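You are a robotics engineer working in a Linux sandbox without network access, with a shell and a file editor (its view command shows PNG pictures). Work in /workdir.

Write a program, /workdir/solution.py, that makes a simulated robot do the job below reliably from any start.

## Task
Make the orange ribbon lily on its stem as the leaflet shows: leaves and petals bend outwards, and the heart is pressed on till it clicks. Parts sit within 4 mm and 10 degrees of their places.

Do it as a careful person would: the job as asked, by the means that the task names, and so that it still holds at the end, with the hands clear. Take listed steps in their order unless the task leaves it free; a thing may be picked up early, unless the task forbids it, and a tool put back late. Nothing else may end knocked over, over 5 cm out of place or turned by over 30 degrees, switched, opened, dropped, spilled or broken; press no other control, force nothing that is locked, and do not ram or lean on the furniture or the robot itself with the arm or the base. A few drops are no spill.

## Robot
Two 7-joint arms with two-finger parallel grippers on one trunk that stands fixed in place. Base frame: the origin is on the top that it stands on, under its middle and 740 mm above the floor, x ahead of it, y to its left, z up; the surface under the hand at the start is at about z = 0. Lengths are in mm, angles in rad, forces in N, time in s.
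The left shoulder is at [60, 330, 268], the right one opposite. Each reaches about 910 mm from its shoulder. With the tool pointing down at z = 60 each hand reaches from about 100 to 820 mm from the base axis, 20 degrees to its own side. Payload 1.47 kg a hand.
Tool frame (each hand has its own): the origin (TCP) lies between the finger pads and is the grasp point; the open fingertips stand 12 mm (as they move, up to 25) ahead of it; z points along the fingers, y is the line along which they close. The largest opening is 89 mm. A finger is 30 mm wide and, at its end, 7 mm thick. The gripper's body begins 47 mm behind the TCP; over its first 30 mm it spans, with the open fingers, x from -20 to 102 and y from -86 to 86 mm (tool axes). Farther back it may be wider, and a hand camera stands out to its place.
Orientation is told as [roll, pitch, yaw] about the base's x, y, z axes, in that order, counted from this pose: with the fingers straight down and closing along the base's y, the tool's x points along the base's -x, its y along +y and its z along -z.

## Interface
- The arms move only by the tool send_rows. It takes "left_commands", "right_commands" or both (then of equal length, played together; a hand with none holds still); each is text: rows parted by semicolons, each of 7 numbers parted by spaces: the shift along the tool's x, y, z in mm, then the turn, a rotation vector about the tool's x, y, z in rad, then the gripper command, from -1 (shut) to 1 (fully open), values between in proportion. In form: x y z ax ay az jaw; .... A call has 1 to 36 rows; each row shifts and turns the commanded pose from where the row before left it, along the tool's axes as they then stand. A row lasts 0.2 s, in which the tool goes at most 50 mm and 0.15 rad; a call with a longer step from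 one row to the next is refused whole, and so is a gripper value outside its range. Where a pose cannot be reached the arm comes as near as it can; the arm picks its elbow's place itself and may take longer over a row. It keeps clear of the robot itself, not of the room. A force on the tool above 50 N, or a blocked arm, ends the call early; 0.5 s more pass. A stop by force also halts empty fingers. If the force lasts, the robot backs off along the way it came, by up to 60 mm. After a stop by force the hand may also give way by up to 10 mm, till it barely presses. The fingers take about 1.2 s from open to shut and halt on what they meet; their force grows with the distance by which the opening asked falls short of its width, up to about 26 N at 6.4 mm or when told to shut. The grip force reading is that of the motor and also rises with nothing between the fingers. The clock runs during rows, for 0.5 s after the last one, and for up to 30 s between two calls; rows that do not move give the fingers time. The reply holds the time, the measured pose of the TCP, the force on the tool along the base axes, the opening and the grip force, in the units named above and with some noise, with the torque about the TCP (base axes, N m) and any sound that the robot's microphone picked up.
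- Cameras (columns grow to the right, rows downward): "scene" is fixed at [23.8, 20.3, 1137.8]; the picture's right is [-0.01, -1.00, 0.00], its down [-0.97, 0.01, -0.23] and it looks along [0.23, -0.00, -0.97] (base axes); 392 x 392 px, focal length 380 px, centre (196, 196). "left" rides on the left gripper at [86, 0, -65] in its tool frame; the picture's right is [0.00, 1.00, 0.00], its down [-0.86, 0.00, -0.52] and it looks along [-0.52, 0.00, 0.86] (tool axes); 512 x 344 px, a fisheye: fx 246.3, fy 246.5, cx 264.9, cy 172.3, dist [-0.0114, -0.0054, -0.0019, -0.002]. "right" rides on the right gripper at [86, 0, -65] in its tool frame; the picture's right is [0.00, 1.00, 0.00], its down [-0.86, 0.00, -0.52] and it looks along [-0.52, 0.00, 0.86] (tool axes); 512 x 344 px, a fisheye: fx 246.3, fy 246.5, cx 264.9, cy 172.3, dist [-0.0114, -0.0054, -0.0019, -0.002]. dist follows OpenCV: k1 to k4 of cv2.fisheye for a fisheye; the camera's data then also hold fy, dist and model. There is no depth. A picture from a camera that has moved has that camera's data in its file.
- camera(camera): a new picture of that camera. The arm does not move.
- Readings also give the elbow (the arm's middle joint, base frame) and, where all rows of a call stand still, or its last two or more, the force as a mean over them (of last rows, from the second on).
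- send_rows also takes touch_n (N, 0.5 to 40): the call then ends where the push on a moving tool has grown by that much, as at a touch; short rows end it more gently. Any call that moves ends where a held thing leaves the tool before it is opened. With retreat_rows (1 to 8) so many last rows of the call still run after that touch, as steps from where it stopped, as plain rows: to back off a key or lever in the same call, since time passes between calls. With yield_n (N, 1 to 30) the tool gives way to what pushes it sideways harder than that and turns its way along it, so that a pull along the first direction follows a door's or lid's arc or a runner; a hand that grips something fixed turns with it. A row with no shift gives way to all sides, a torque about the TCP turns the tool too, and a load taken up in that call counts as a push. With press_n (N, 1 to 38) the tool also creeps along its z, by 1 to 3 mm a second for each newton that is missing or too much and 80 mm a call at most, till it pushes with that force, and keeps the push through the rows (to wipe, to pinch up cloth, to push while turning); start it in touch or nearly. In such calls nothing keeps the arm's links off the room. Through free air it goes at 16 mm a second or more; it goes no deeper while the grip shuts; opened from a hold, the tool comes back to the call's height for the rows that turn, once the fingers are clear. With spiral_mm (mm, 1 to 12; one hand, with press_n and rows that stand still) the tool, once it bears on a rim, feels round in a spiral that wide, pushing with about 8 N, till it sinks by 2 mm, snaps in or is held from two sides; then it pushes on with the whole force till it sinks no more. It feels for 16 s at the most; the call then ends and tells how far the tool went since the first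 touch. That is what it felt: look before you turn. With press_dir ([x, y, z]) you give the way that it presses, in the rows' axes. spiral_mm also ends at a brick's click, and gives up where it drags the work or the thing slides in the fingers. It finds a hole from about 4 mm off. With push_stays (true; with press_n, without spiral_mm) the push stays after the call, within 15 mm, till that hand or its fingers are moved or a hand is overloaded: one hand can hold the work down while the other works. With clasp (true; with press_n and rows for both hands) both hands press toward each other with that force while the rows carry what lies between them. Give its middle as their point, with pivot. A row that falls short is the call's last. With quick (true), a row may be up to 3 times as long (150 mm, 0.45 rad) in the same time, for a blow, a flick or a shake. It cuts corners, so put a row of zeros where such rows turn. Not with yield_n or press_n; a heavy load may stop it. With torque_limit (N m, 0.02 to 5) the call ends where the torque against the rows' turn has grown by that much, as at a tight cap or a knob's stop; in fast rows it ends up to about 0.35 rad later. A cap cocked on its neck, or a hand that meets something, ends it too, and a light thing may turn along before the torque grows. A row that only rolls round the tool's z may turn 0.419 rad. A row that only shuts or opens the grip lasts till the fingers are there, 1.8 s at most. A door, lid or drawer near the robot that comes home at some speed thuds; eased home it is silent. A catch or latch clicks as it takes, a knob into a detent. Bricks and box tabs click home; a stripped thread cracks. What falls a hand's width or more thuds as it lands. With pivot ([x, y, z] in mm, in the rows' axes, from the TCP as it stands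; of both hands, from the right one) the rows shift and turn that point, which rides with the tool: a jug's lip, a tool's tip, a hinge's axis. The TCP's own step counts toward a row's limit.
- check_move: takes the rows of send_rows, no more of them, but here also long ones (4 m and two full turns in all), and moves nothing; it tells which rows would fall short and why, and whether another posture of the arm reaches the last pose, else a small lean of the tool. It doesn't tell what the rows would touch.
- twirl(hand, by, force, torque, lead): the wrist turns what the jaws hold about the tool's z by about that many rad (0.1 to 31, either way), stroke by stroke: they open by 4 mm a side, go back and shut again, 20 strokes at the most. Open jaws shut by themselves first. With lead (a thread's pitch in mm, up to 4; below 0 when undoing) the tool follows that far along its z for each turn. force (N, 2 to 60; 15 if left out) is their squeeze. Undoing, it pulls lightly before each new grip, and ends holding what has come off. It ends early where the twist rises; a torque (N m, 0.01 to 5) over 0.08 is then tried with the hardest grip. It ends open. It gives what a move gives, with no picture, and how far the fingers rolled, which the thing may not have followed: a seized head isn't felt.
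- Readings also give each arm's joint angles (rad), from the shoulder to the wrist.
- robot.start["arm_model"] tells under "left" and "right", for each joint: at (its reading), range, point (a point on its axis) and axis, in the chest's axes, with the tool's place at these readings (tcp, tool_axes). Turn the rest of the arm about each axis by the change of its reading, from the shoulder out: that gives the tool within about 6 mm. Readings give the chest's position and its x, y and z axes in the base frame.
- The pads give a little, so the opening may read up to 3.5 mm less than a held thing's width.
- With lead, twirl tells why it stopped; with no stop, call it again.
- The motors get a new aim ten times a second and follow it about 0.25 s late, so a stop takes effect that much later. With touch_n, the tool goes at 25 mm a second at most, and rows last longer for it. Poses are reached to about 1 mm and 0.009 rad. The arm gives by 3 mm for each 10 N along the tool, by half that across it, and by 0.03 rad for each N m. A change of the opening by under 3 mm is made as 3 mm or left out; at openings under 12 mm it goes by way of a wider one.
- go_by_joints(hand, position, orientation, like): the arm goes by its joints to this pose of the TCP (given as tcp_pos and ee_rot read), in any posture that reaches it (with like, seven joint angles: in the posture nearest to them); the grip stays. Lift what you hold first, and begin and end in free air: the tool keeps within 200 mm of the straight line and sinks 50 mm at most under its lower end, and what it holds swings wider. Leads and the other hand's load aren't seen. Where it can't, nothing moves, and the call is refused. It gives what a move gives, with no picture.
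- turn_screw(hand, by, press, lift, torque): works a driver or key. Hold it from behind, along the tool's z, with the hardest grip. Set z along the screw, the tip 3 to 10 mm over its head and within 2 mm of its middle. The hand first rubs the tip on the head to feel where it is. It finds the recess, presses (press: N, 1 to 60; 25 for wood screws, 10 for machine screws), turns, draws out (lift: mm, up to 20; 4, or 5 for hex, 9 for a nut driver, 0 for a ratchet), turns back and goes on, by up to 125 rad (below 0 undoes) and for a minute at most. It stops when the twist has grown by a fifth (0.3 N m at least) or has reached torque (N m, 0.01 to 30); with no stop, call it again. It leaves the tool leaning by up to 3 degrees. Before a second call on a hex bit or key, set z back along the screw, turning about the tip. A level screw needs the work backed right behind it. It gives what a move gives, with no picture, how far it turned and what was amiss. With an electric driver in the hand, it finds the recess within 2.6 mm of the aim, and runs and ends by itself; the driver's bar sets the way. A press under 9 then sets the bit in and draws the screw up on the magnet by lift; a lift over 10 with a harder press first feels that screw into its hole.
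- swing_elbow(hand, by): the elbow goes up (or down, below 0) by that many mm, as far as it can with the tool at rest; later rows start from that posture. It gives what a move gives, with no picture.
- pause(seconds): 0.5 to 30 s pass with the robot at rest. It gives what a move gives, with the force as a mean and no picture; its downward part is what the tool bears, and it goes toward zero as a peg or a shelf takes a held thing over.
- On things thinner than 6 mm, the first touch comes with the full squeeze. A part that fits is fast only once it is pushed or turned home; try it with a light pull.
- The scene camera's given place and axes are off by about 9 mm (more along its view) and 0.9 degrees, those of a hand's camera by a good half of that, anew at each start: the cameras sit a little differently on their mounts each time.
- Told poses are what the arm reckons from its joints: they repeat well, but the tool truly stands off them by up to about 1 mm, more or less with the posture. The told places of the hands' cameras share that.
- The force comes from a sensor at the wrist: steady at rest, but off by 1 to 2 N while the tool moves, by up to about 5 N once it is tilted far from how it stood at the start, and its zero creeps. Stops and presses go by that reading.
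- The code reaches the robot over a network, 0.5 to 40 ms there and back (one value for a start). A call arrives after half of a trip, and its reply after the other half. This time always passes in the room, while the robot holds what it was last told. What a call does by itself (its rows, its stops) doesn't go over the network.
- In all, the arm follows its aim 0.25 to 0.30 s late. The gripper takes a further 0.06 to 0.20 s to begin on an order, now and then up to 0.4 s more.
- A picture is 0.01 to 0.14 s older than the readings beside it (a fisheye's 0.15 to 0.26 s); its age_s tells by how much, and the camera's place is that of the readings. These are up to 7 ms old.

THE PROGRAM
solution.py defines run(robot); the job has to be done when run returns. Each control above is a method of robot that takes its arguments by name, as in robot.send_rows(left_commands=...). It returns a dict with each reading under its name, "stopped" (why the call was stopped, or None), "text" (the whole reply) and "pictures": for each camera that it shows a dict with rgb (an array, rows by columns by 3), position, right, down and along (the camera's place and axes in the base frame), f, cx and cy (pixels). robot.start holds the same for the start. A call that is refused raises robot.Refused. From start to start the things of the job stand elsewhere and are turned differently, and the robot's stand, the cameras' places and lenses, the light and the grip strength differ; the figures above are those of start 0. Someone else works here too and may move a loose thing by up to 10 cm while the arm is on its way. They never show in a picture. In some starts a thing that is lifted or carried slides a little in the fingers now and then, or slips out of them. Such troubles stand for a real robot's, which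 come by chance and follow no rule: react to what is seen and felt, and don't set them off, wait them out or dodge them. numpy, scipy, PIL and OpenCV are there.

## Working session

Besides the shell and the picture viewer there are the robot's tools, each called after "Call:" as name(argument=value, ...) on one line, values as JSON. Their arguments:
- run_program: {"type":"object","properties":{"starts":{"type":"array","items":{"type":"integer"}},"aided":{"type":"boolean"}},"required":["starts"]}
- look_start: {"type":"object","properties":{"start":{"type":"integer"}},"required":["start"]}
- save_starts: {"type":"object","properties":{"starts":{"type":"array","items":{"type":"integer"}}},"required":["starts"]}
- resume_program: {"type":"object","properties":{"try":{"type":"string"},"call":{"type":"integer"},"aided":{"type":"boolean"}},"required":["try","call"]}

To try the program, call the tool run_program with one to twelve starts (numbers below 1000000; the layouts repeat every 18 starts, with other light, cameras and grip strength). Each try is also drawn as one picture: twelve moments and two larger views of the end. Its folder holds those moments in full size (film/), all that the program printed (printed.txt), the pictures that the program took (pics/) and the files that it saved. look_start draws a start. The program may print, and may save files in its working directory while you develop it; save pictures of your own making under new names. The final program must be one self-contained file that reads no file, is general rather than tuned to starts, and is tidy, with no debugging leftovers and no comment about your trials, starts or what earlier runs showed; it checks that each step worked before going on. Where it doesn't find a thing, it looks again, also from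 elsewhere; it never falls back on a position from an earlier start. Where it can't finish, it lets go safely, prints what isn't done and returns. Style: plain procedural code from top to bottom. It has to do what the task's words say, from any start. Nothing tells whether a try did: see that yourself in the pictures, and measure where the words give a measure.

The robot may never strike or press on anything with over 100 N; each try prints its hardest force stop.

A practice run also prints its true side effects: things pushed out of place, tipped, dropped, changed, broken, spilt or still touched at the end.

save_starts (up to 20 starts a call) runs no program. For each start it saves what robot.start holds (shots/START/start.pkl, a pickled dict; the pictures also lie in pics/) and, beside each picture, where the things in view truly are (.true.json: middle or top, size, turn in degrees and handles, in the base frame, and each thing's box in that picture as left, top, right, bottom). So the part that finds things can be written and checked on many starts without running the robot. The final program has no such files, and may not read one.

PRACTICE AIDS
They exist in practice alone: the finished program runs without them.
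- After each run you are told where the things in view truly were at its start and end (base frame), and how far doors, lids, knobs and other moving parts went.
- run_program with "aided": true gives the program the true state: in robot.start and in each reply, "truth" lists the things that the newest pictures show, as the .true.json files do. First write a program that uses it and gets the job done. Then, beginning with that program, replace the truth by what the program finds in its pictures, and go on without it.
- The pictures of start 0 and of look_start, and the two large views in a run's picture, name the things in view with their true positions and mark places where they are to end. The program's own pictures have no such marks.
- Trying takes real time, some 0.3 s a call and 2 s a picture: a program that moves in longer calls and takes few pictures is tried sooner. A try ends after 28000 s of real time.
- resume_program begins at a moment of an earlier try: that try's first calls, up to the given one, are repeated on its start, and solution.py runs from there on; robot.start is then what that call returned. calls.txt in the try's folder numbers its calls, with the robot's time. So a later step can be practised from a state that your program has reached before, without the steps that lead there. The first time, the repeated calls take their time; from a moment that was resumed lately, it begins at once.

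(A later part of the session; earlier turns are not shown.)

```bash
cd /workdir; awk '$1>=654 && $1<=700' runs/030_start47/log.txt | grep -v -E "fresh|REFUSED|occupant" | cut -c1-190;  awk '$1>=1048 && $1<=1131' runs/030_start47/log.txt | grep -v -E "fresh|REFUSED|occupant" | cut -c1-190; echo; awk '$1>=1460' runs/030_start43/log.txt | grep -v -E "fresh|REFUSED|heap" | cut -c1-230
```

```text
  654  1252    register 2 0.81 [-0.4   0.15 -0.2 ] 0.1
  654  1252 PART wide petal [270.61 529.22   8.54]  0
  670  1276    rack 0.91 [ 0.39 -0.14 -1.66]
  670  1276    refit wide petal 0.93 [1.17 0.46] [271.15 529.09   7.74]
  670  1276    above -0.95
  670  1283    plan ('left', True, np.float64(2.6), np.float64(30.5), array([ 0.02, -0.04, -1.  ]))
  675  1288    still there wide petal 0.93 [191. 201.] [0.08 0.29 0.88]
  680  1291    at grasp [-0.46  0.41  0.22] [ 0.13 -0.09  0.04] 36.8 37.0
  681  1292    gripped [ 0.03 -0.12  0.26] 30.1 30.5 26.0
  684  1295    holding left 30.1 True 1.0
  685  1297    STOPPED go_by_joints stopped (left hand): the held thing left the tool; the commanded pose is now the measured one
  685  1297    SOUND ['heard: thud']
  686  1298    SLIPPED OUT wide petal [363.6  224.83 234.3 ]
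  687  1303    no path left [ 0.25 -0.65 -1.13  2.82 -0.77  0.82  1.8 ] [ 1.07 -0.52 -0.11  2.44 -0.66  1.45 -1.13] (array([34.22, 91.54]), array([ 90.21, 181.62]))
  690  1307 PART wide petal [441.93 250.61   2.17]  0
 1048  1754    register 2 0.79 [ 0.4  -0.42  0.13] 0.2
 1048  1754 PART wide petal [375.6  218.98  16.53]  1
 1061  1776    refit wide petal 0.91 [1.02 0.29] [376.15 219.92  16.74]
 1061  1776    neighbour wide petal 0.07 373 [2.16 3.14]
 1061  1776    above 0.25
 1061  1779    plan ('left', False, np.float64(18.4), np.float64(12.1), array([ 0.01, -0.17, -0.98]))
 1068  1786    still there wide petal 0.94 [80. 80.] [ 0.29 -0.89  0.85]
 1073  1789    at grasp [ 0.   -0.53  0.12] [-0.09 -0.04 -0.18] 18.9 19.0
 1074  1790    gripped [-0.09  0.04 -0.13] 0.0 12.1 21.1
 1076  1792 PART wide petal [376.15 219.92  16.49]  2
 1092  1818    refit wide petal 0.86 [4.09 6.35] [376.77 218.99  16.58]
 1092  1818    above -0.13
 1092  1822    plan None
 1092  1823 PART wide petal [376.77 218.99  16.71]  3
 1106  1842    refit wide petal 0.85 [0.26 0.24] [376.74 218.98  16.87]
 1106  1842    above 0.12
 1106  1844    plan None
 1106  1845 PART wide petal [376.74 218.98  16.75]  4
 1118  1860    refit wide petal 0.83 [0.52 0.31] [376.32 219.3   16.83]
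 1118  1860    above 0.09
 1118  1863    plan None
 1118  1864 PART wide petal [376.32 219.3   16.75]  5
 1131  1883    refit wide petal 0.87 [0.65 0.33] [376.83 219.01  16.45]
 1131  1883    above -0.3
 1131  1887    plan None
 1131  1887 STOCK

 1460  2249    register 2 0.72 [ 0.55 -0.22  0.69] 0.1
 1460  2249    occupant upright petal 0.79 137 True [0.4 0.1 0.3] [ 0.25  3.26 -0.15]
 1460  2249 PART upright petal [ 162.5  -247.42   15.  ]  1
 1474  2282    refit upright petal 0.93 [ 10.9  109.94] [ 172.11 -245.15    1.64]
 1474  2282    above -1.35
 1474  2287    plan ('right', False, np.float64(15.3), np.float64(6.4), array([-0., -0., -1.]))
 1487  2310    no path right [-1.36  0.3   2.02  2.83  2.34 -0.65 -1.08] [-1.63  0.42  2.34  2.86  2.63 -0.65 -1.2 ] (array([22.06, 41.52]), array([45.98, -1.59]))
 1487  2310    no way right grip [ 199.33 -263.41   71.78] [-0. -0. -1.]
 1487  2310 PART upright petal [ 172.11 -245.15    2.99]  2
 1500  2332    rack 0.95 [-1.37  0.97 -0.66]
 1500  2332    refit upright petal 0.91 [0.63 1.02] [ 172.28 -244.8     2.61]
 1500  2333    above -0.41
 1500  2337    plan ('right', False, np.float64(19.2), np.float64(9.9), array([-0., -0., -1.]))
 1504  2348    no path right [-0.3  -0.39  0.66  2.85 -2.36 -0.4  -2.51] [-0.53 -0.41  0.75  2.85 -2.68 -0.65 -2.57] (array([28.4, 44. ]), array([37.67, -2.53]))
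 1509  2361    no path right [ 1.37 -0.41 -0.67  2.86  2.33 -0.63 -1.28] [ 1.5  -0.43 -0.78  2.86  2.65 -0.66 -1.2 ] (array([55.72, 43.98]), array([37.22, -2.59]))
 1514  2374    no path right [ 2.49  0.43 -2.28  2.84 -2.36 -0.7  -2.54] [ 2.61  0.41 -2.39  2.85 -2.68 -0.65 -2.57] (array([46.4, 44. ]), array([30.09, -2.6 ]))
 1514  2374    no way right grip [ 197.2  -261.23   74.21] [-0. -0. -1.]
 1514  2374 PART upright petal [ 172.28 -244.8     3.02]  3
 1530  2398    rack 0.9 [ 0.99 -0.13 -0.15]
 1530  2398    refit upright petal 0.94 [1.03 0.12] [ 173.3  -244.97    3.1 ]
 1530  2398    above 0.07
 1530  2401    plan ('right', False, np.float64(18.6), np.float64(9.9), array([ 0., -0., -1.]))
 1545  2416    no way right grip [ 198.21 -261.41   74.22] [ 0. -0. -1.]
 1545  2416 PART upright petal [ 173.3  -244.97    3.02]  4
 1564  2448    rack 0.92 [-1.8  -0.89 -0.13]
 1564  2448    refit upright petal 0.94 [1.86 0.18] [ 171.68 -245.93    2.79]
 1564  2448    above -0.2
 1564  2450    plan ('left', False, np.float64(28.1), np.float64(16.1), array([ 0.18, -0.41, -0.89]))
 1581  2466    no way left grip [ 180.34 -232.95   73.23] [ 0.18 -0.41 -0.89]
 1581  2466 PART upright petal [ 171.68 -245.93    2.99]  5
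 1594  2487    rack 0.78 [-0.12 -0.    0.22]
 1594  2487    refit upright petal 0.92 [0.25 0.3 ] [ 171.56 -245.92    3.06]
 1594  2487    above 0.23
 1594  2491    plan ('left', False, np.float64(27.0), np.float64(11.5), array([ 0.31, -0.29, -0.91]))
 1594  2491    no way left grip [ 175.32 -243.12   71.12] [ 0.31 -0.29 -0.91]
 1594  2491 STOCK
 1672  2569    register 6 0.78 [-0.23 -0.16  1.28] 0.1
 1703  2606    register 6 0.74 [-0.11  0.25 -0.14] 0.4
 1703  2607    occupant wide petal 0.78 454 True [0.05 0.34 0.18] [ 0.02  1.85 -1.32]
 1703  2607    occupant wide petal 0.76 396 True [-0.09  0.14  0.01] [ 0.75  1.71 -1.29]
 1703  2608    occupant wide petal 0.81 481 True [ 0.18 -0.22  0.36] [-0.63  2.67 -0.3 ]
 1703  2608    occupant wide petal 0.72 527 True [ 0.13 -0.23  0.35] [ 0.62  3.04 -0.05]
 1703  2608    occupant wide petal 0.77 355 True [ 0.21 -0.25  0.48] [0.35 3.68 0.1 ]
 1703  2609    occupant wide petal 0.74 380 True [0.15 0.38 0.52] [ 0.61  3.93 -0.51]
 1703  2609    occupant upright petal 0.82 326 True [-0.39 -0.07  0.51] [ 0.08  3.93 -1.21]
 1703  2609    occupant upright petal 0.91 353 True [-0.27 -0.28  0.29] [ 0.19  3.65 -0.68]
 1703  2610    occupant upright petal 0.86 267 True [ 0.02 -0.31  0.11] [-0.22  2.97 -1.44]
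 1703  2610    occupant long leaf 0.83 589 True [-0.19  0.24  0.27] [-0.24  3.81  0.97]
 1703  2610    occupant short leaf 0.68 454 True [-0.16 -0.35  0.17] [-0.67  4.19  1.16]
 1703  2611    occupant long leaf 0.82 672 True [-0.29  0.11 -0.27] [-0.04  3.68  0.84]
 1703  2611    occupant short leaf 0.74 500 True [-0.29 -0.03  0.47] [-0.38  4.1   0.13]
 1703  2611    occupant upright petal 0.29 294 True [-0.6   0.46  0.29] [0.87 4.07 1.44]
 1703  2611 PART upright petal [ 171.57 -245.87    3.08]  1
 1716  2630    refit upright petal 0.94 [1.52 0.82] [ 172.83 -245.11    2.8 ]
 1716  2630    above -0.26
 1716  2632    plan ('right', False, np.float64(16.1), np.float64(6.4), array([ 0.,  0., -1.]))
 1732  2646    no way right grip [ 200.09 -263.3    71.83] [ 0.  0. -1.]
 1732  2646 PART upright petal [ 172.83 -245.11    3.06]  2
 1747  2664    rack 0.77 [-0.13  1.23 -1.15]
 1747  2667    refit upright petal 0.75 [1.87 1.34] [ 174.02 -245.29    2.04]
 1747  2667    above -1.55
 1747  2672    plan ('right', False, np.float64(22.3), np.float64(22.5), array([-0.09, -0.15, -0.98]))
 1753  2677    still there upright petal 0.91 [160. 171.] [0.24 1.3  0.92]
 1756  2680    touched 1.5 [-0.46  0.19  4.1 ]
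 1757  2680    at grasp [0.26 0.7  2.25] [-0.19 -0.59  1.6 ] 28.8 29.0
 1758  2682    gripped [0.83 1.55 5.67] 5.2 22.5 27.2
 1761  2686    holding right 5.2 False False
 1780  2719    refit upright petal 0.38 [  6.39 164.7 ] [ 440.13 -170.95  136.16]
 1780  2719    holding right 5.2 False False
 1796  2754    no path left [ 0.87 -0.62  0.33  2.8  -2.05  0.23 -0.17] [ 0.33 -0.21  0.28  2.19  0.8   1.21  1.34] (array([34.5 , 31.14]), array([ 88.08, 232.25]))
 1802  2769    refit upright petal 0.82 [ 7.18 69.11] [ 269.96 -106.9   206.03]
 1802  2769    take over 5.2 None
 1802  2769    holding right 5.2 True None
 1802  2770    no way right <genexpr> [440.   0. 380.] [ 0.16  0.3  -0.94]
 1811  2790    no path left [ 0.84 -0.13 -0.19  2.38  0.96  0.93  0.46] [ 1.17 -0.5  -0.22  2.88  2.52  0.38 -0.24] (array([17.72, 17.15]), array([199.68,  47.08]))
 1812  2799    no path left [ 0.83 -0.18 -0.18  2.35  0.91  0.98  0.54] [ 1.52 -0.56 -0.63  2.83  2.68  0.28 -0.58] (array([36.32, 17.18]), array([206.3 ,  47.08]))
 1812  2803    no path left [ 0.83 -0.18 -0.18  2.35  0.91  0.98  0.54] [ 0.43 -0.61  0.59  2.95  2.36  0.64  0.24] (array([36.32, 17.14]), array([206.3 ,  47.04]))
 1812  2803    no way left look_at [267.88 -29.13 167.01] [ 0.26 -0.86 -0.45]
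 1812  2809    no path left [ 0.83 -0.18 -0.18  2.35  0.91  0.98  0.54] [ 1.76 -0.47 -0.74  2.85 -2.75  0.52 -1.2 ] (array([36.32, 18.57]), array([206.3 ,  55.32]))
 1812  2814    no path left [ 0.83 -0.18 -0.18  2.35  0.91  0.98  0.54] [-1.31  0.51  2.31  2.85 -2.73  0.54 -1.27] (array([36.32, 18.65]), array([206.3 ,  55.16]))
 1812  2819    no path left [ 0.83 -0.18 -0.18  2.35  0.91  0.98  0.54] [ 1.17 -0.36 -0.06  2.81 -2.9   0.44 -0.79] (array([36.32, 18.6 ]), array([206.3,  55.3]))
 1812  2819    no way left look_at [246.23 -36.71 167.01] [ 0.47 -0.76 -0.45]
 1816  2841    no path left [ 0.75  0.48 -0.14  1.54  0.69  1.62  0.11] [ 1.17 -0.5  -0.22  2.88  2.52  0.38 -0.24] (array([28.27, 17.15]), array([262.89,  47.08]))
 1816  2847    no path left [ 0.75  0.48 -0.14  1.54  0.69  1.62  0.11] [ 1.52 -0.56 -0.63  2.83  2.68  0.28 -0.58] (array([28.27, 17.18]), array([262.89,  47.08]))
 1816  2851    no path left [ 0.75  0.48 -0.14  1.54  0.69  1.62  0.11] [ 0.43 -0.61  0.59  2.95  2.36  0.64  0.24] (array([28.27, 17.14]), array([262.89,  47.04]))
 1816  2851    no way left look_at [267.88 -29.13 167.01] [ 0.26 -0.86 -0.45]
 1816  2856    no path left [ 0.75  0.48 -0.14  1.54  0.69  1.62  0.11] [ 1.76 -0.47 -0.74  2.85 -2.75  0.52 -1.2 ] (array([28.27, 18.57]), array([262.89,  55.32]))
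 1816  2861    no path left [ 0.75  0.48 -0.14  1.54  0.69  1.62  0.11] [-1.31  0.51  2.31  2.85 -2.73  0.54 -1.27] (array([28.27, 18.65]), array([262.89,  55.16]))
 1816  2866    no path left [ 0.75  0.48 -0.14  1.54  0.69  1.62  0.11] [ 1.17 -0.36 -0.06  2.81 -2.9   0.44 -0.79] (array([28.27, 18.6 ]), array([262.89,  55.3 ]))
 1816  2866    no way left look_at [246.23 -36.71 167.01] [ 0.47 -0.76 -0.45]
 1816  2870    no path left [ 0.75  0.48 -0.14  1.54  0.69  1.62  0.11] [ 0.44 -0.38  1.02  2.9  -2.46  0.77 -1.13] (array([28.27, 21.78]), array([262.89,  65.23]))
 1816  2876    no path left [ 0.75  0.48 -0.14  1.54  0.69  1.62  0.11] [-2.7   0.38 -2.12  2.9  -2.46  0.77 -1.13] (array([28.27, 21.71]), array([262.89,  65.28]))
 1816  2881    no path left [ 0.75  0.48 -0.14  1.54  0.69  1.62  0.11] [ 1.1  -0.24  0.3   2.93 -2.46  0.92 -1.34] (array([28.27, 21.73]), array([262.89,  57.1 ]))
 1816  2881    no way left look_at [230.1  -41.03 152.9 ] [ 0.65 -0.71 -0.26]
 1816  2886    no path left [ 0.75  0.48 -0.14  1.54  0.69  1.62  0.11] [ 0.87 -0.78  1.16  3.09 -1.78  0.78 -1.75] (array([28.27, 27.66]), array([262.89,   9.19]))
 1816  2893    no path left [ 0.75  0.48 -0.14  1.54  0.69  1.62  0.11] [ 2.81  0.32 -0.96  2.93 -2.04  1.33 -1.48] (array([28.27, 10.15]), array([262.89,  52.09]))
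 1816  2899    no path left [ 0.75  0.48 -0.14  1.54  0.69  1.62  0.11] [ 1.48  0.17  0.27  2.96 -2.16  1.6  -1.61] (array([28.27, 10.18]), array([262.89,  43.31]))
 1816  2899    no way left look_at [222.95 -42.95 132.35] [ 0.72 -0.69  0.  ]
 1816  2905    no path left [ 0.75  0.48 -0.14  1.54  0.69  1.62  0.11] [-0.89  1.42  0.97  2.94  2.43  1.08 -2.85] (array([28.27, 19.11]), array([262.89,  25.27]))
 1816  2913    no path left [ 0.75  0.48 -0.14  1.54  0.69  1.62  0.11] [-2.85  1.84 -0.88  2.81 -2.5   0.49  0.1 ] (array([28.27, 19.1 ]), array([262.89,  27.92]))
 1816  2919    no path left [ 0.75  0.48 -0.14  1.54  0.69  1.62  0.11] [-0.24 -0.85  2.    2.97 -2.48  1.21 -0.86] (array([28.27, 19.  ]), array([262.89,  27.81]))
 1816  2919    no way left look_at [243.78 -29.13 132.35] [ 0.52 -0.86  0.  ]
 1816  2919    refit upright petal 0.92 [1.49 2.79] [ 280.06 -116.67  128.66]
 1816  2920    take over 5.2 None
 1816  2920    holding right 5.2 True None
 1823  2948    laid down [ 379.16 -403.66   13.73]
 1825  2950 PART upright petal [ 379.16 -403.66   13.73]  6
 1837  2972    refit upright petal 0.74 [  7.58 124.79] [ 375.53 -409.77    6.18]
 1837  2972    above 0.0
 1837  2974    plan ('right', False, np.float64(10.1), np.float64(6.3), array([ 0.,  0., -1.]))
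 1843  2981    still there upright petal 0.9 [188. 204.] [-0.    0.7  -1.01]
 1848  2984    at grasp [0.24 0.21 0.14] [-0.05 -0.2   0.28] 12.8 13.0
 1849  2986    gripped [ 0.12 -0.36  1.51] 6.1 6.3 27.3
 1852  2989    holding right 4.4 False False
 1871  3023    refit upright petal 0.87 [ 4.51 46.45] [281.69  37.83 366.54]
 1871  3024    take over 4.0 (np.float64(7.0), np.float64(21.2), array([-0.71, -0.68, -0.2 ]))
 1878  3034    still there upright petal 0.85 [156. 178.] [-0.4   0.42  0.38]
 1883  3038    at grasp [ 0.7   0.03 -0.33] [ 0.02 -0.47  0.18] 28.8 29.0
 1884  3040    gripped [-0.02 -0.38  1.33] 20.8 21.2 27.2
 1885  3041    released [ 0.25 -0.16 -0.88] 12.0
 1886  3043    holding left 20.8 True 7.5
 1895  3054    still there flower 0.85 [784. 920.] [-0.03 -0.6  -0.03]
 1907  3073    register 3 0.69 [1.16 0.16 0.26] 0.0
 1907  3073    held 0.87 [ 0.23 -1.28  0.33] 2.2
 1907  3074    measure 3 0.86 0.75 part [-0.08 -0.05  0.03] 0.2 seat [-0.5  -0.53 -0.57] 0.5
 1927  3110    feel 0 0 0 15 -0.0 -0.1 13.2 0.0 0.0 0.0|0.2 0.1 0.2 -0.4 0.2 2.3|0.4 0.3 0.1 -0.3 0.7 5.2
 1927  3110    before release [0.09 0.43 0.15] [-0.69  0.33  5.19] 20.8
 1928  3113    released [-0.45 -0.21  0.26] 25.6
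 1931  3116    register 2 0.67 [ 0.63  0.01 -0.03] 1.0
 1931  3116    occupant upright petal 0.94 85 True [-0.76  0.04  0.82] [ 0.2   4.42 -1.22]
 1931  3116 PART heart [480.33  38.43   9.99]  1
 1945  3137    refit heart 0.94 [1.88 6.98] [480.26  38.6    9.21]
 1945  3137    above 0.01
 1945  3143    plan ('left', False, np.float64(11.2), np.float64(10.6), array([-0.,  0., -1.]))
 1952  3151    still there heart 0.84 [128. 147.] [-0.08  0.05  0.98]
 1957  3154    at grasp [ 0.19 -0.03  0.2 ] [-0.2   0.53 -0.58] 17.2 17.0
 1958  3156    gripped [-0.19  0.54 -0.57] 10.1 10.6 27.9
 1961  3159    holding left 10.1 False False
 1977  3205    refit heart 0.87 [0.87 2.  ] [205.9  -29.45 160.89]
 1977  3209    take over 10.1 (np.float64(7.6), np.float64(23.4), array([-0.18,  0.91, -0.37]))
 1986  3228    still there heart 0.8 [ 86. 103.] [ 0.35 -0.2  -1.13]
 1991  3234    at grasp [-0.31  0.93 -0.44] [-0.16 -0.02 -0.14] 30.9 31.0
 1992  3236    gripped [ 1.83  0.11 -0.06] 23.1 23.4 27.8
 1993  3237    released [ 2.17  1.   -1.81] 13.2
 1994  3241    holding right 23.1 True 3.2
 2009  3263    still there flower 0.57 [ 633. 1106.] [1.97 2.64 1.03]
 2019  3279    register 3 0.75 [0.07 0.91 1.81] 0.6
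 2019  3279    held 0.65 [-1.3   1.68  1.21] 7.3
 2019  3279    measure 3 0.67 0.52 part [-0.29  0.74  0.37] 3.6 seat [-0.06 -0.77 -0.04] 0.2
 2023  3286    feel 0 0 0 3 0.1 0.1 10.7 0.0 0.0 0.0|0.1 -0.1 10.1 0.3 -0.0 1.3|0.0 -0.1 10.0 0.3 0.1 2.6
 2032  3294    feel 0.7 0 0 3 0.5 0.2 10.7 0.5 0.3 0.1|0.5 -0.3 10.0 0.6 0.2 1.1|0.4 -0.3 10.0 0.6 0.3 2.6
< truncated lines 194-206 >
... 0.19] [-0.56  1.42  2.49  2.86 -1.38  2.01  1.  ] (array([66.16, 35.07]), array([160.22,  76.48]))
 2137  3528    register 4 0.69 [-0.8  -0.98 -1.18] 2.3
 2137  3530    holding right 22.9 True 4.5
 2147  3545    still there flower 0.38 [ 514. 1336.] [0.09 3.29 1.29]
 2155  3560    no path left [-0.24 -0.59  0.1   2.53 -2.48 -1.19  0.24] [ 0.83 -0.09  0.52  2.2  -0.74  1.35  1.2 ] (array([29.65,  0.15]), array([ 60.08, 230.32]))
 2155  3565    no path left [-0.24 -0.59  0.1   2.53 -2.48 -1.19  0.24] [ 2.2  -0.11 -0.8   2.19 -0.82  1.43  1.27] (array([29.65,  0.2 ]), array([ 60.08, 231.82]))
 2155  3570    no path left [-0.24 -0.59  0.1   2.53 -2.48 -1.19  0.24] [-0.48  0.22  1.93  2.18 -0.91  1.52  1.34] (array([29.65,  0.23]), array([ 60.08, 233.23]))
 2155  3570    no way left look_at [291.22 -11.21 245.67] [ 0.63  0.34 -0.7 ]
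 2178  3613    register 4 0.71 [-0.08  0.15 -0.13] 0.2
 2178  3615    holding right 22.9 True 5.0
 2184  3623    still there flower 0.38 [ 468. 1240.] [-0.35  1.74  1.49]
 2186  3630    no path left [ 0.76 -0.68 -1.01  1.81 -0.56  1.71 -2.65] [ 1.42 -0.72  0.23  2.8   2.36 -0.79 -2.51] (array([294.17,  30.76]), array([236.36,  51.98]))
 2186  3634    no path left [ 0.76 -0.68 -1.01  1.81 -0.56  1.71 -2.65] [ 2.04 -0.73 -0.18  2.87  2.08 -1.09 -2.16] (array([294.17,  30.78]), array([236.36,  52.  ]))
 2186  3639    no path left [ 0.76 -0.68 -1.01  1.81 -0.56  1.71 -2.65] [-2.01  0.77 -2.76  2.76  2.57 -0.68 -2.78] (array([294.17,  30.93]), array([236.36,  51.85]))
 2186  3639    no way left look_at [221.08 118.5  245.55] [ 0.61 -0.37 -0.7 ]
 2186  3644    no path left [ 0.76 -0.68 -1.01  1.81 -0.56  1.71 -2.65] [-0.58  1.4   2.49  2.87 -1.37  1.98  1.  ] (array([294.17,  26.26]), array([236.36,  75.83]))
 2186  3648    no path left [ 0.76 -0.68 -1.01  1.81 -0.56  1.71 -2.65] [-0.02 -1.14  0.84  2.56 -2.51 -0.77  2.37] (array([294.17,  26.19]), array([236.36, 104.6 ]))
 2186  3653    no path left [ 0.76 -0.68 -1.01  1.81 -0.56  1.71 -2.65] [ 2.04 -1.11 -0.42  2.9  -1.18  1.46  0.86] (array([294.17,  26.14]), array([236.36,  66.63]))
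 2186  3653    no way left look_at [225.04  80.25 245.55] [ 0.68 -0.2  -0.7 ]
 2186  3657    no path left [ 0.76 -0.68 -1.01  1.81 -0.56  1.71 -2.65] [ 2.04 -0.3  -0.01  2.86  2.03 -1.17 -1.27] (array([294.17,  31.8 ]), array([236.36,  56.09]))
 2186  3661    no path left [ 0.76 -0.68 -1.01  1.81 -0.56  1.71 -2.65] [ 1.38 -0.36  0.61  2.84  2.15 -0.99 -1.41] (array([294.17,  23.09]), array([236.36,  56.06]))
 2186  3667    no path left [ 0.76 -0.68 -1.01  1.81 -0.56  1.71 -2.65] [-0.67  0.34  2.72  2.88  1.97 -1.29 -1.2 ] (array([294.17,  36.57]), array([236.36,  55.92]))
 2186  3667    no way left look_at [206.73 106.98 233.76] [ 0.79 -0.25 -0.55]
 2186  3671    no path left [ 0.76 -0.68 -1.01  1.81 -0.56  1.71 -2.65] [ 1.4   1.1  -0.65  0.73 -0.15  2.33  2.64] (array([294.17,  19.77]), array([236.36, 179.7 ]))
 2186  3675    no path left [ 0.76 -0.68 -1.01  1.81 -0.56  1.71 -2.65] [-1.74 -1.1   2.49  0.73 -0.15  2.33  2.64] (array([294.17,  19.7 ]), array([236.36, 179.56]))
 2186  3680    no path left [ 0.76 -0.68 -1.01  1.81 -0.56  1.71 -2.65] [ 1.41  1.5  -2.09  0.48  0.85  2.6   2.09] (array([294.17,  16.12]), array([236.36, 145.9 ]))
 2186  3680    no way left look_at [348.46 -52.81 227.7 ] [-0.03  0.9  -0.44]
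 2207  3730    register 3 0.69 [-0.18 -0.31 -0.03] 0.2
 2207  3733    holding right 22.9 True 4.5
 2220  3752    still there flower 0.74 [ 876. 1175.] [1.51 1.97 1.33]
 2231  3770    register 3 0.68 [-0.95  1.08  0.93] 0.2
 2231  3770    held 0.76 [-1.46 -0.05 -0.61] 7.7
 2231  3770    measure 3 0.78 0.47 part [-0.5   1.   -0.43] 3.3 seat [-0.71  0.47 -0.3 ] 0.4
 2242  3785    feel 0 0 0 4 -0.5 0.4 10.4 -0.1 0.1 0.0|-0.4 0.1 9.9 0.0 0.4 1.8|-0.4 -0.2 9.9 -0.0 0.8 3.7
 2251  3796    feel 0.7 0 0 3 0.3 -1.0 9.8 0.1 -0.0 0.0|0.2 -1.1 9.7 0.1 0.3 1.9|0.3 -1.4 9.5 0.1 0.6 3.6
 2255  3801    feel -0.7 0 0 3 -0.9 0.1 9.8 0.5 0.2 0.7|-0.9 -0.2 9.7 0.2 0.6 2.1|-1.1 -0.5 9.4 0.2 0.7 3.9
 2264  3813    feel 0 0.7 0 3 0.5 0.6 10.3 -0.0 -0.0 -0.1|0.5 0.4 9.9 -0.1 -0.3 1.3|0.5 0.3 9.9 -0.2 0.5 3.9
 2270  3821    feel 0 -0.7 0 3 0.0 -0.8 9.7 0.1 -0.1 0.1|-0.1 -1.1 9.6 0.2 0.4 2.0|-0.1 -1.2 9.4 0.1 0.7 3.9
 2276  3830    feel 0.8 0.8 2 3 0.8 0.6 9.8 -0.1 -0.2 -0.3|0.7 0.4 9.7 -0.1 0.1 1.5|0.8 0.2 9.7 -0.1 0.6 3.7
 2284  3841    feel -0.8 -0.8 2 4 -0.7 -0.8 9.9 -0.1 -0.1 0.1|-0.8 -1.0 9.7 -0.2 0.1 1.6|-0.9 -1.0 9.7 -0.2 -0.1 2.5|-0.9 -1.2 9.6 -0.2 0.4 4.2
 2294  3854    feel 0.8 -0.8 -2 3 1.0 -0.6 9.8 -0.2 0.2 -0.3|1.0 -0.9 9.7 -0.1 0.2 1.7|0.9 -1.1 9.6 -0.1 0.8 3.8
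 2310  3886    feel -0.8 0.8 -2 13 -0.8 0.8 9.6 -0.2 -0.2 -0.3|-1.3 1.2 7.5 -0.6 0.4 0.7|-1.4 1.0 7.0 -0.8 0.4 0.9|-1.5 1.1 6.9 -0.7 -0.1 1.0|-2.0 1.0 4.7 -0.8 -0.1 0.7|-1.6 1.3 4.5 -2.5 0.6 1.5|-1.6 1.6 4.4 -1.1 -0.1 0.4|-1.8 1.2
 2311  3889    before release [ 0.82 -3.11  2.  ] [ 0.04 -0.09 -0.31] 22.5
 2312  3891    released [-0.15 -0.07 -0.27] 25.2
 2315  3896    register 2 0.69 [ 1.46 -0.94  0.15] 0.3
 2315  3896    occupant heart 0.61 28 True [ 0.16 -0.52 -0.82] [-1.28 -1.09 -0.23]
 2329  3911    register 3 0.74 [ 0.56 -0.43 -0.44] 0.1
 2329  3911    occupant heart 0.55 94 True [-0.16  0.24 -0.42] [ 0.47 -0.28 -0.81]
 2334  3916    still there flower 0.68 [ 949. 1390.] [0.1  1.03 0.1 ]
 2336  3918    press [0.11 0.24 3.44] [-0.24  0.06 -0.12] False
 2337  3918    press [-0.19  0.14  2.64] [ 0.06 -0.14 -0.48] False
 2338  3919    press [-0.09  0.14  1.44] [ 0.11 -0.28 -0.53] False
 2339  3919    press [0.01 0.14 1.54] [ 0.1  -0.25 -0.49] False
 2340  3920    press [-0.19  0.24  0.44] [ 0.33 -0.44 -0.45] False
 2341  3921    press [-0.19  0.04 -0.46] [-0.01 -0.33 -0.54] False
 2342  3921    press [ 0.01  0.04 -1.66] [ 0.19 -0.32 -0.32] False
 2343  3923    press [ 0.31 -0.16 -2.06] [ 0.1  -0.12  1.59] False
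 2344  3925    press [ 0.81 -0.06 -2.16] [ 0.13 -0.14  3.65] False
 2345  3928    press [-0.39 -0.06 -2.06] [ 0.33 -0.27  4.77] False
 2346  3930    press [ 0.01 -0.06 -2.16] [0.15 0.06 6.55] False
 2347  3933    press [ 0.21 -0.66 -2.06] [ 0.37 -0.12  8.08] False
 2348  3935    press [ 0.71  0.24 -2.26] [0.35 0.17 9.23] False
 2349  3937    press [ 0.1   0.05 -2.26] [-0.03  0.25 11.06] False
 2350  3940    press [ 0.1   0.05 -2.26] [-0.06  0.21 11.06] False
 2351  3942    press [ 0.4  -0.45 -2.36] [ 0.25  0.15 13.37] False
 2352  3944    press [ 1.1   0.05 -2.26] [ 0.18  0.29 14.82] False
 2353  3946    press [ 0.3  -0.15 -2.26] [ 0.17  0.45 15.24] False
 2354  3949    press [-0.2  -0.25 -2.36] [ 0.41  0.61 16.73] False
 2355  3951    press [ 0.2  -1.35 -2.36] [ 0.62  0.4  18.07] False
 2356  3954    press [ 0.8   0.35 -2.66] [ 0.71  0.7  19.55] False
 2357  3956    press [-0.1  -0.25 -2.66] [ 0.56  1.05 21.35] False
 2358  3958    press [ 0.8   0.25 -2.56] [ 0.37  1.25 23.06] False
 2359  3960    press [-0.2  -0.55 -2.66] [ 0.3   1.06 24.67] False
 2360  3963    press [-0.21  1.25 -2.76] [ 0.5   1.68 25.66] False
 2361  3965    press [ 0.19 -0.15 -2.76] [ 0.52  1.76 27.72] False
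 2362  3967    press [ 0.59 -0.45 -2.76] [ 0.14  1.69 29.07] False
 2363  3969    press [-0.51 -1.45 -2.86] [-0.02  1.11 30.6 ] False
 2364  3971    press [-0.11 -0.45 -2.76] [-0.47  1.09 32.22] False
 2365  3973    press [ 0.39 -0.65 -2.76] [-0.49  2.16 34.08] False
 2366  3975    press [ 1.29  1.15 -2.76] [-0.24  2.89 35.42] False
 2380  3992    register 4 0.69 [-0.09 -0.78  0.21] 0.2
 2382  3994    register 2 0.7 [ 0.54 -0.28  0.16] 0.3
 2382  3994    occupant heart 0.49 14 True [-0.1  -0.28 -1.16] [-0.44 -0.15  0.11]
 2395  4009    register 3 0.7 [-0.52  1.09  0.71] 0.3
 2395  4009    occupant heart 0.41 110 True [ 0.98 -0.71 -0.78] [-1.27 -3.21  0.5 ]
 2403  4018    still there flower 0.72 [ 995. 1378.] [-0.17 -1.1  -1.  ]
 2405  4020    press [ 0.27 -0.75  3.87] [-0.06 -0.01  0.22] False
 2406  4020    press [-0.23  0.65  2.97] [-0.06  0.    0.21] False
 2407  4021    press [-0.03 -0.85  1.97] [-0.16  0.19 -0.27] False
 2408  4021    press [-0.33  0.65  0.97] [ 0.3  -0.02  0.14] False
 2409  4022    press [ 0.07 -0.95  0.17] [ 0.09 -0.38  0.18] False
 2410  4022    press [ 0.07  0.45 -1.03] [-0.29 -0.19  0.2 ] False
 2411  4023    press [ 0.07  0.65 -2.13] [ 0.02 -0.09  0.21] False
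 2412  4024    press [ 0.17 -1.05 -3.03] [-0.06 -0.23  0.41] False
 2413  4025    press [-0.03  0.55 -3.93] [ 0.01 -0.33  0.46] False
 2414  4026    press [-0.03 -0.95 -4.63] [-0.06  0.12  1.92] False
 2415  4029    press [-0.03  0.65 -5.03] [-0.1  -0.02  2.  ] False
 2416  4031    press [ 0.77 -0.65 -5.04] [-0.31  1.46  5.31] False
 2417  4034    press [-0.33  0.75 -5.43] [-0.39  1.14  5.12] False
 2418  4036    press [ 0.27 -0.05 -5.14] [-0.11  1.86  7.55] False
 2419  4039    press [ 0.37 -0.26 -5.14] [-0.13  2.29  9.27] False
 2420  4041    press [ 0.67 -0.36 -5.24] [-0.33  2.77 11.04] False
 2421  4043    press [-0.13 -0.86 -5.14] [-0.2   3.39 12.51] False
 2422  4045    press [ 0.47  0.44 -5.84] [-0.49  3.61 13.53] False
 2423  4047    press [ 0.47  0.44 -5.94] [-0.44  3.79 13.51] False
 2424  4049    press [ 0.16  0.34 -5.94] [-0.45  4.76 15.85] False
 2425  4051    press [ 0.86  0.54 -6.14] [-0.54  4.99 17.51] False
 2426  4053    press [ 0.76 -0.16 -5.74] [-0.46  6.07 19.78] False
 2427  4055    press [-0.44 -0.56 -5.84] [-0.67  6.13 21.22] False
 2428  4057    press [-0.74  0.54 -6.24] [-0.92  6.55 22.35] False
 2429  4059    press [ 0.76 -0.66 -5.94] [-0.7   7.72 24.56] False
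 2430  4061    press [ 0.06  0.24 -6.34] [-0.56  7.91 25.73] False
 2431  4063    press [ 0.46  0.54 -6.44] [-0.4   8.58 27.77] False
 2432  4065    press [ 0.86 -0.36 -6.14] [-0.42  9.04 28.38] False
 2433  4067    press [-0.04 -0.26 -6.24] [-0.43  9.4  31.07] False
 2434  4069    press [ 0.06 -0.46 -6.24] [-0.63 10.18 32.59] False
 2435  4071    press [ 1.16 -0.16 -6.54] [-0.7  10.26 33.92] False
 2436  4073    press [ 0.26 -0.56 -6.24] [-0.46 10.83 34.74] False
 2437  4075    press [-0.44  0.64 -6.84] [-0.64 11.18 35.67] False
 2451  4090    register 4 0.67 [-0.56 -1.08 -0.77] 0.1
 2453  4092    register 2 0.66 [-0.41  0.39 -0.28] 0.3
 2453  4092    occupant heart 0.41 23 True [-0.51  0.95 -0.51] [1.28 0.64 0.04]
 2466  4107    register 3 0.68 [0.82 0.   0.86] 0.5
 2466  4107    occupant heart 0.32 107 True [ 1.06 -0.6  -1.01] [-0.92 -2.37  0.78]
 2475  4115    still there flower 0.67 [ 927. 1373.] [ 0.42 -0.83 -0.28]
 2477  4117    press [-0.33  0.14  3.75] [-0.12  0.16  0.02] False
 2478  4118    press [-0.33  0.34  2.75] [-0.37 -0.11  0.13] False
 2479  4119    press [-0.33  0.14  1.55] [-0.12  0.22  0.08] False
 2480  4119    press [-0.23  0.34  0.55] [ 0.    0.19 -0.2 ] False
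 2481  4120    press [-0.33  0.14 -0.65] [ 0.25  0.06 -0.08] False
 2482  4120    press [-0.23  0.44 -1.55] [ 0.05 -0.05  0.19] False
 2483  4121    press [-0.23  0.44 -2.65] [0.12 0.22 0.24] False
 2484  4121    press [-0.23  0.44 -2.55] [0.14 0.43 0.2 ] False
 2485  4122    press [-0.13  0.44 -3.65] [ 0.05  0.51 -0.22] False
 2486  4123    press [-0.23  0.44 -4.55] [ 0.06  0.46 -0.13] False
 2487  4125    press [ 0.17  0.44 -5.05] [-0.06  0.73  2.1 ] False
 2488  4127    press [ 0.57  0.44 -5.65] [0.04 1.36 4.3 ] False
 2489  4130    press [-0.03  0.44 -5.55] [0.35 2.05 5.84] False
 2490  4132    press [-0.23  0.44 -5.55] [0.44 2.5  7.32] False
 2491  4134    press [-0.23  0.44 -5.65] [0.42 2.59 7.44] False
 2492  4136    press [ 0.27  0.24 -5.64] [0.75 2.76 9.27] False
 2493  4138    press [ 0.77  0.34 -5.75] [ 0.6   3.17 10.54] False
 2494  4140    press [ 0.27  0.14 -5.84] [ 0.75  3.92 12.3 ] False
 2495  4142    press [ 0.07  0.04 -5.85] [ 0.91  4.44 13.83] False
 2496  4145    press [ 0.97  0.74 -6.24] [ 0.71  4.26 14.79] False
 2497  4147    press [ 0.37 -0.76 -5.84] [ 1.05  5.47 17.18] False
 2498  4149    press [ 0.67 -0.36 -6.04] [ 1.13  5.56 18.06] False
 2499  4151    press [-0.24  0.14 -6.14] [ 0.9   6.01 19.95] False
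 2500  4153    press [ 0.16 -0.06 -6.14] [ 0.85  6.71 21.8 ] False
 2501  4155    press [ 0.16  0.14 -6.34] [ 1.04  6.83 23.08] False
 2502  4157    press [ 0.56  0.74 -6.44] [ 0.97  7.28 24.51] False
 2503  4160    press [ 0.16 -0.36 -6.34] [ 1.44  8.94 26.98] False
 2504  4162    press [ 0.16 -0.56 -6.34] [ 1.47  8.47 27.  ] False
 2505  4164    press [ 0.76  0.34 -6.84] [ 1.32  8.84 29.09] False
 2506  4166    press [ 0.36 -0.06 -6.74] [ 1.44  9.95 30.16] False
 2507  4168    press [ 0.26  0.74 -7.04] [ 1.47  9.9  31.31] False
 2521  4189    register 4 0.62 [-0.31 -0.93 -0.63] 0.3
 2523  4190    register 2 0.63 [ 0.44 -0.62  0.14] 0.3
 2523  4190    occupant heart 0.25 20 True [-0.12  0.21 -0.53] [-0.17  0.19 -0.01]
 2536  4206    register 3 0.65 [-0.22  0.89  0.77] 0.1
 2536  4206    occupant heart 0.31 108 True [ 0.83 -0.61 -1.35] [-0.69 -2.04  0.1 ]
 2545  4214    still there flower 0.62 [ 927. 1501.] [-0.56  0.41 -1.49]
 2547  4216    press [0.85 0.11 3.67] [0.37 0.1  0.25] False
 2548  4217    press [-0.15 -0.19  2.57] [ 0.1  -0.03  0.42] False
 2549  4217    press [-0.35  0.11  1.57] [ 0.2  -0.07  0.47] False
 2550  4219    press [-0.55 -0.39  0.57] [ 0.2  -0.17  0.13] False
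 2551  4219    press [ 0.85 -0.09 -0.63] [ 0.08 -0.09  0.05] False
 2552  4220    press [-0.35 -0.29 -1.53] [ 0.13 -0.01  0.23] False
 2553  4220    press [-0.25 -0.09 -2.63] [ 0.22 -0.17  0.16] False
 2554  4221    press [-0.25 -0.09 -2.53] [ 0.27 -0.33  0.22] False
 2555  4221    press [-0.55 -0.19 -3.53] [ 0.01  0.2  -0.08] False
 2556  4222    press [ 1.15 -0.09 -4.83] [ 0.16 -0.15  0.16] False
 2557  4224    press [-0.35 -0.09 -5.73] [0.15 0.39 0.77] False
 2558  4226    press [-0.25 -0.09 -5.93] [0.08 0.81 2.15] False
 2559  4228    press [ 0.15  0.01 -6.03] [-0.03  1.2   4.3 ] False
 2560  4230    press [ 0.95  0.31 -6.03] [-0.23  1.84  6.74] False
 2561  4232    press [ 0.15  0.11 -6.13] [-0.2   2.55  8.66] False
 2562  4235    press [ 0.15  0.01 -6.23] [-0.26  3.02 10.47] False
 2563  4237    press [ 0.35 -0.09 -6.33] [-0.3   3.75 12.55] False
 2564  4239    press [ 0.65  0.31 -6.53] [-0.09  4.03 14.44] False
 2565  4241    press [-0.15  0.21 -6.53] [ 0.09  4.26 14.89] False
 2566  4243    press [ 0.05  0.61 -6.93] [ 0.04  4.62 16.24] False
 2567  4245    press [ 0.75  0.01 -6.63] [-0.06  6.29 19.19] False
 2568  4247    press [-0.15 -0.29 -6.73] [-0.17  7.17 22.23] False
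 2569  4249    press [-0.25 -0.19 -6.83] [-0.36  7.37 22.68] False
 2570  4251    press [ 0.35 -0.29 -6.83] [-0.7   8.25 24.98] False
 2571  4253    press [-0.06 -0.59 -6.83] [-0.51  8.96 26.95] False
 2572  4255    press [ 0.94  0.31 -7.23] [-0.27  9.3  28.44] False
 2586  4270    register 4 0.62 [-0.07 -1.07 -0.55] 0.4
 2588  4272    register 2 0.65 [ 0.33 -0.23 -0.09] 0.1
 2588  4272    occupant heart 0.23 21 True [ 0.11  0.46 -0.71] [ 0.69 -0.43 -0.06]
 2602  4287    register 3 0.66 [-0.17  0.86  0.65] 0.2
 2602  4287    occupant heart 0.31 110 True [ 0.62 -0.45 -1.18] [-1.03 -1.3   0.7 ]
```

```bash
cd /workdir; OMP_NUM_THREADS=1 python sv.py 70 260 30/40:1853r 30/47:1092r 30/43:2231m 30/43:2329 30/43:2395 30/43:2602
```

```text
(no output)
```

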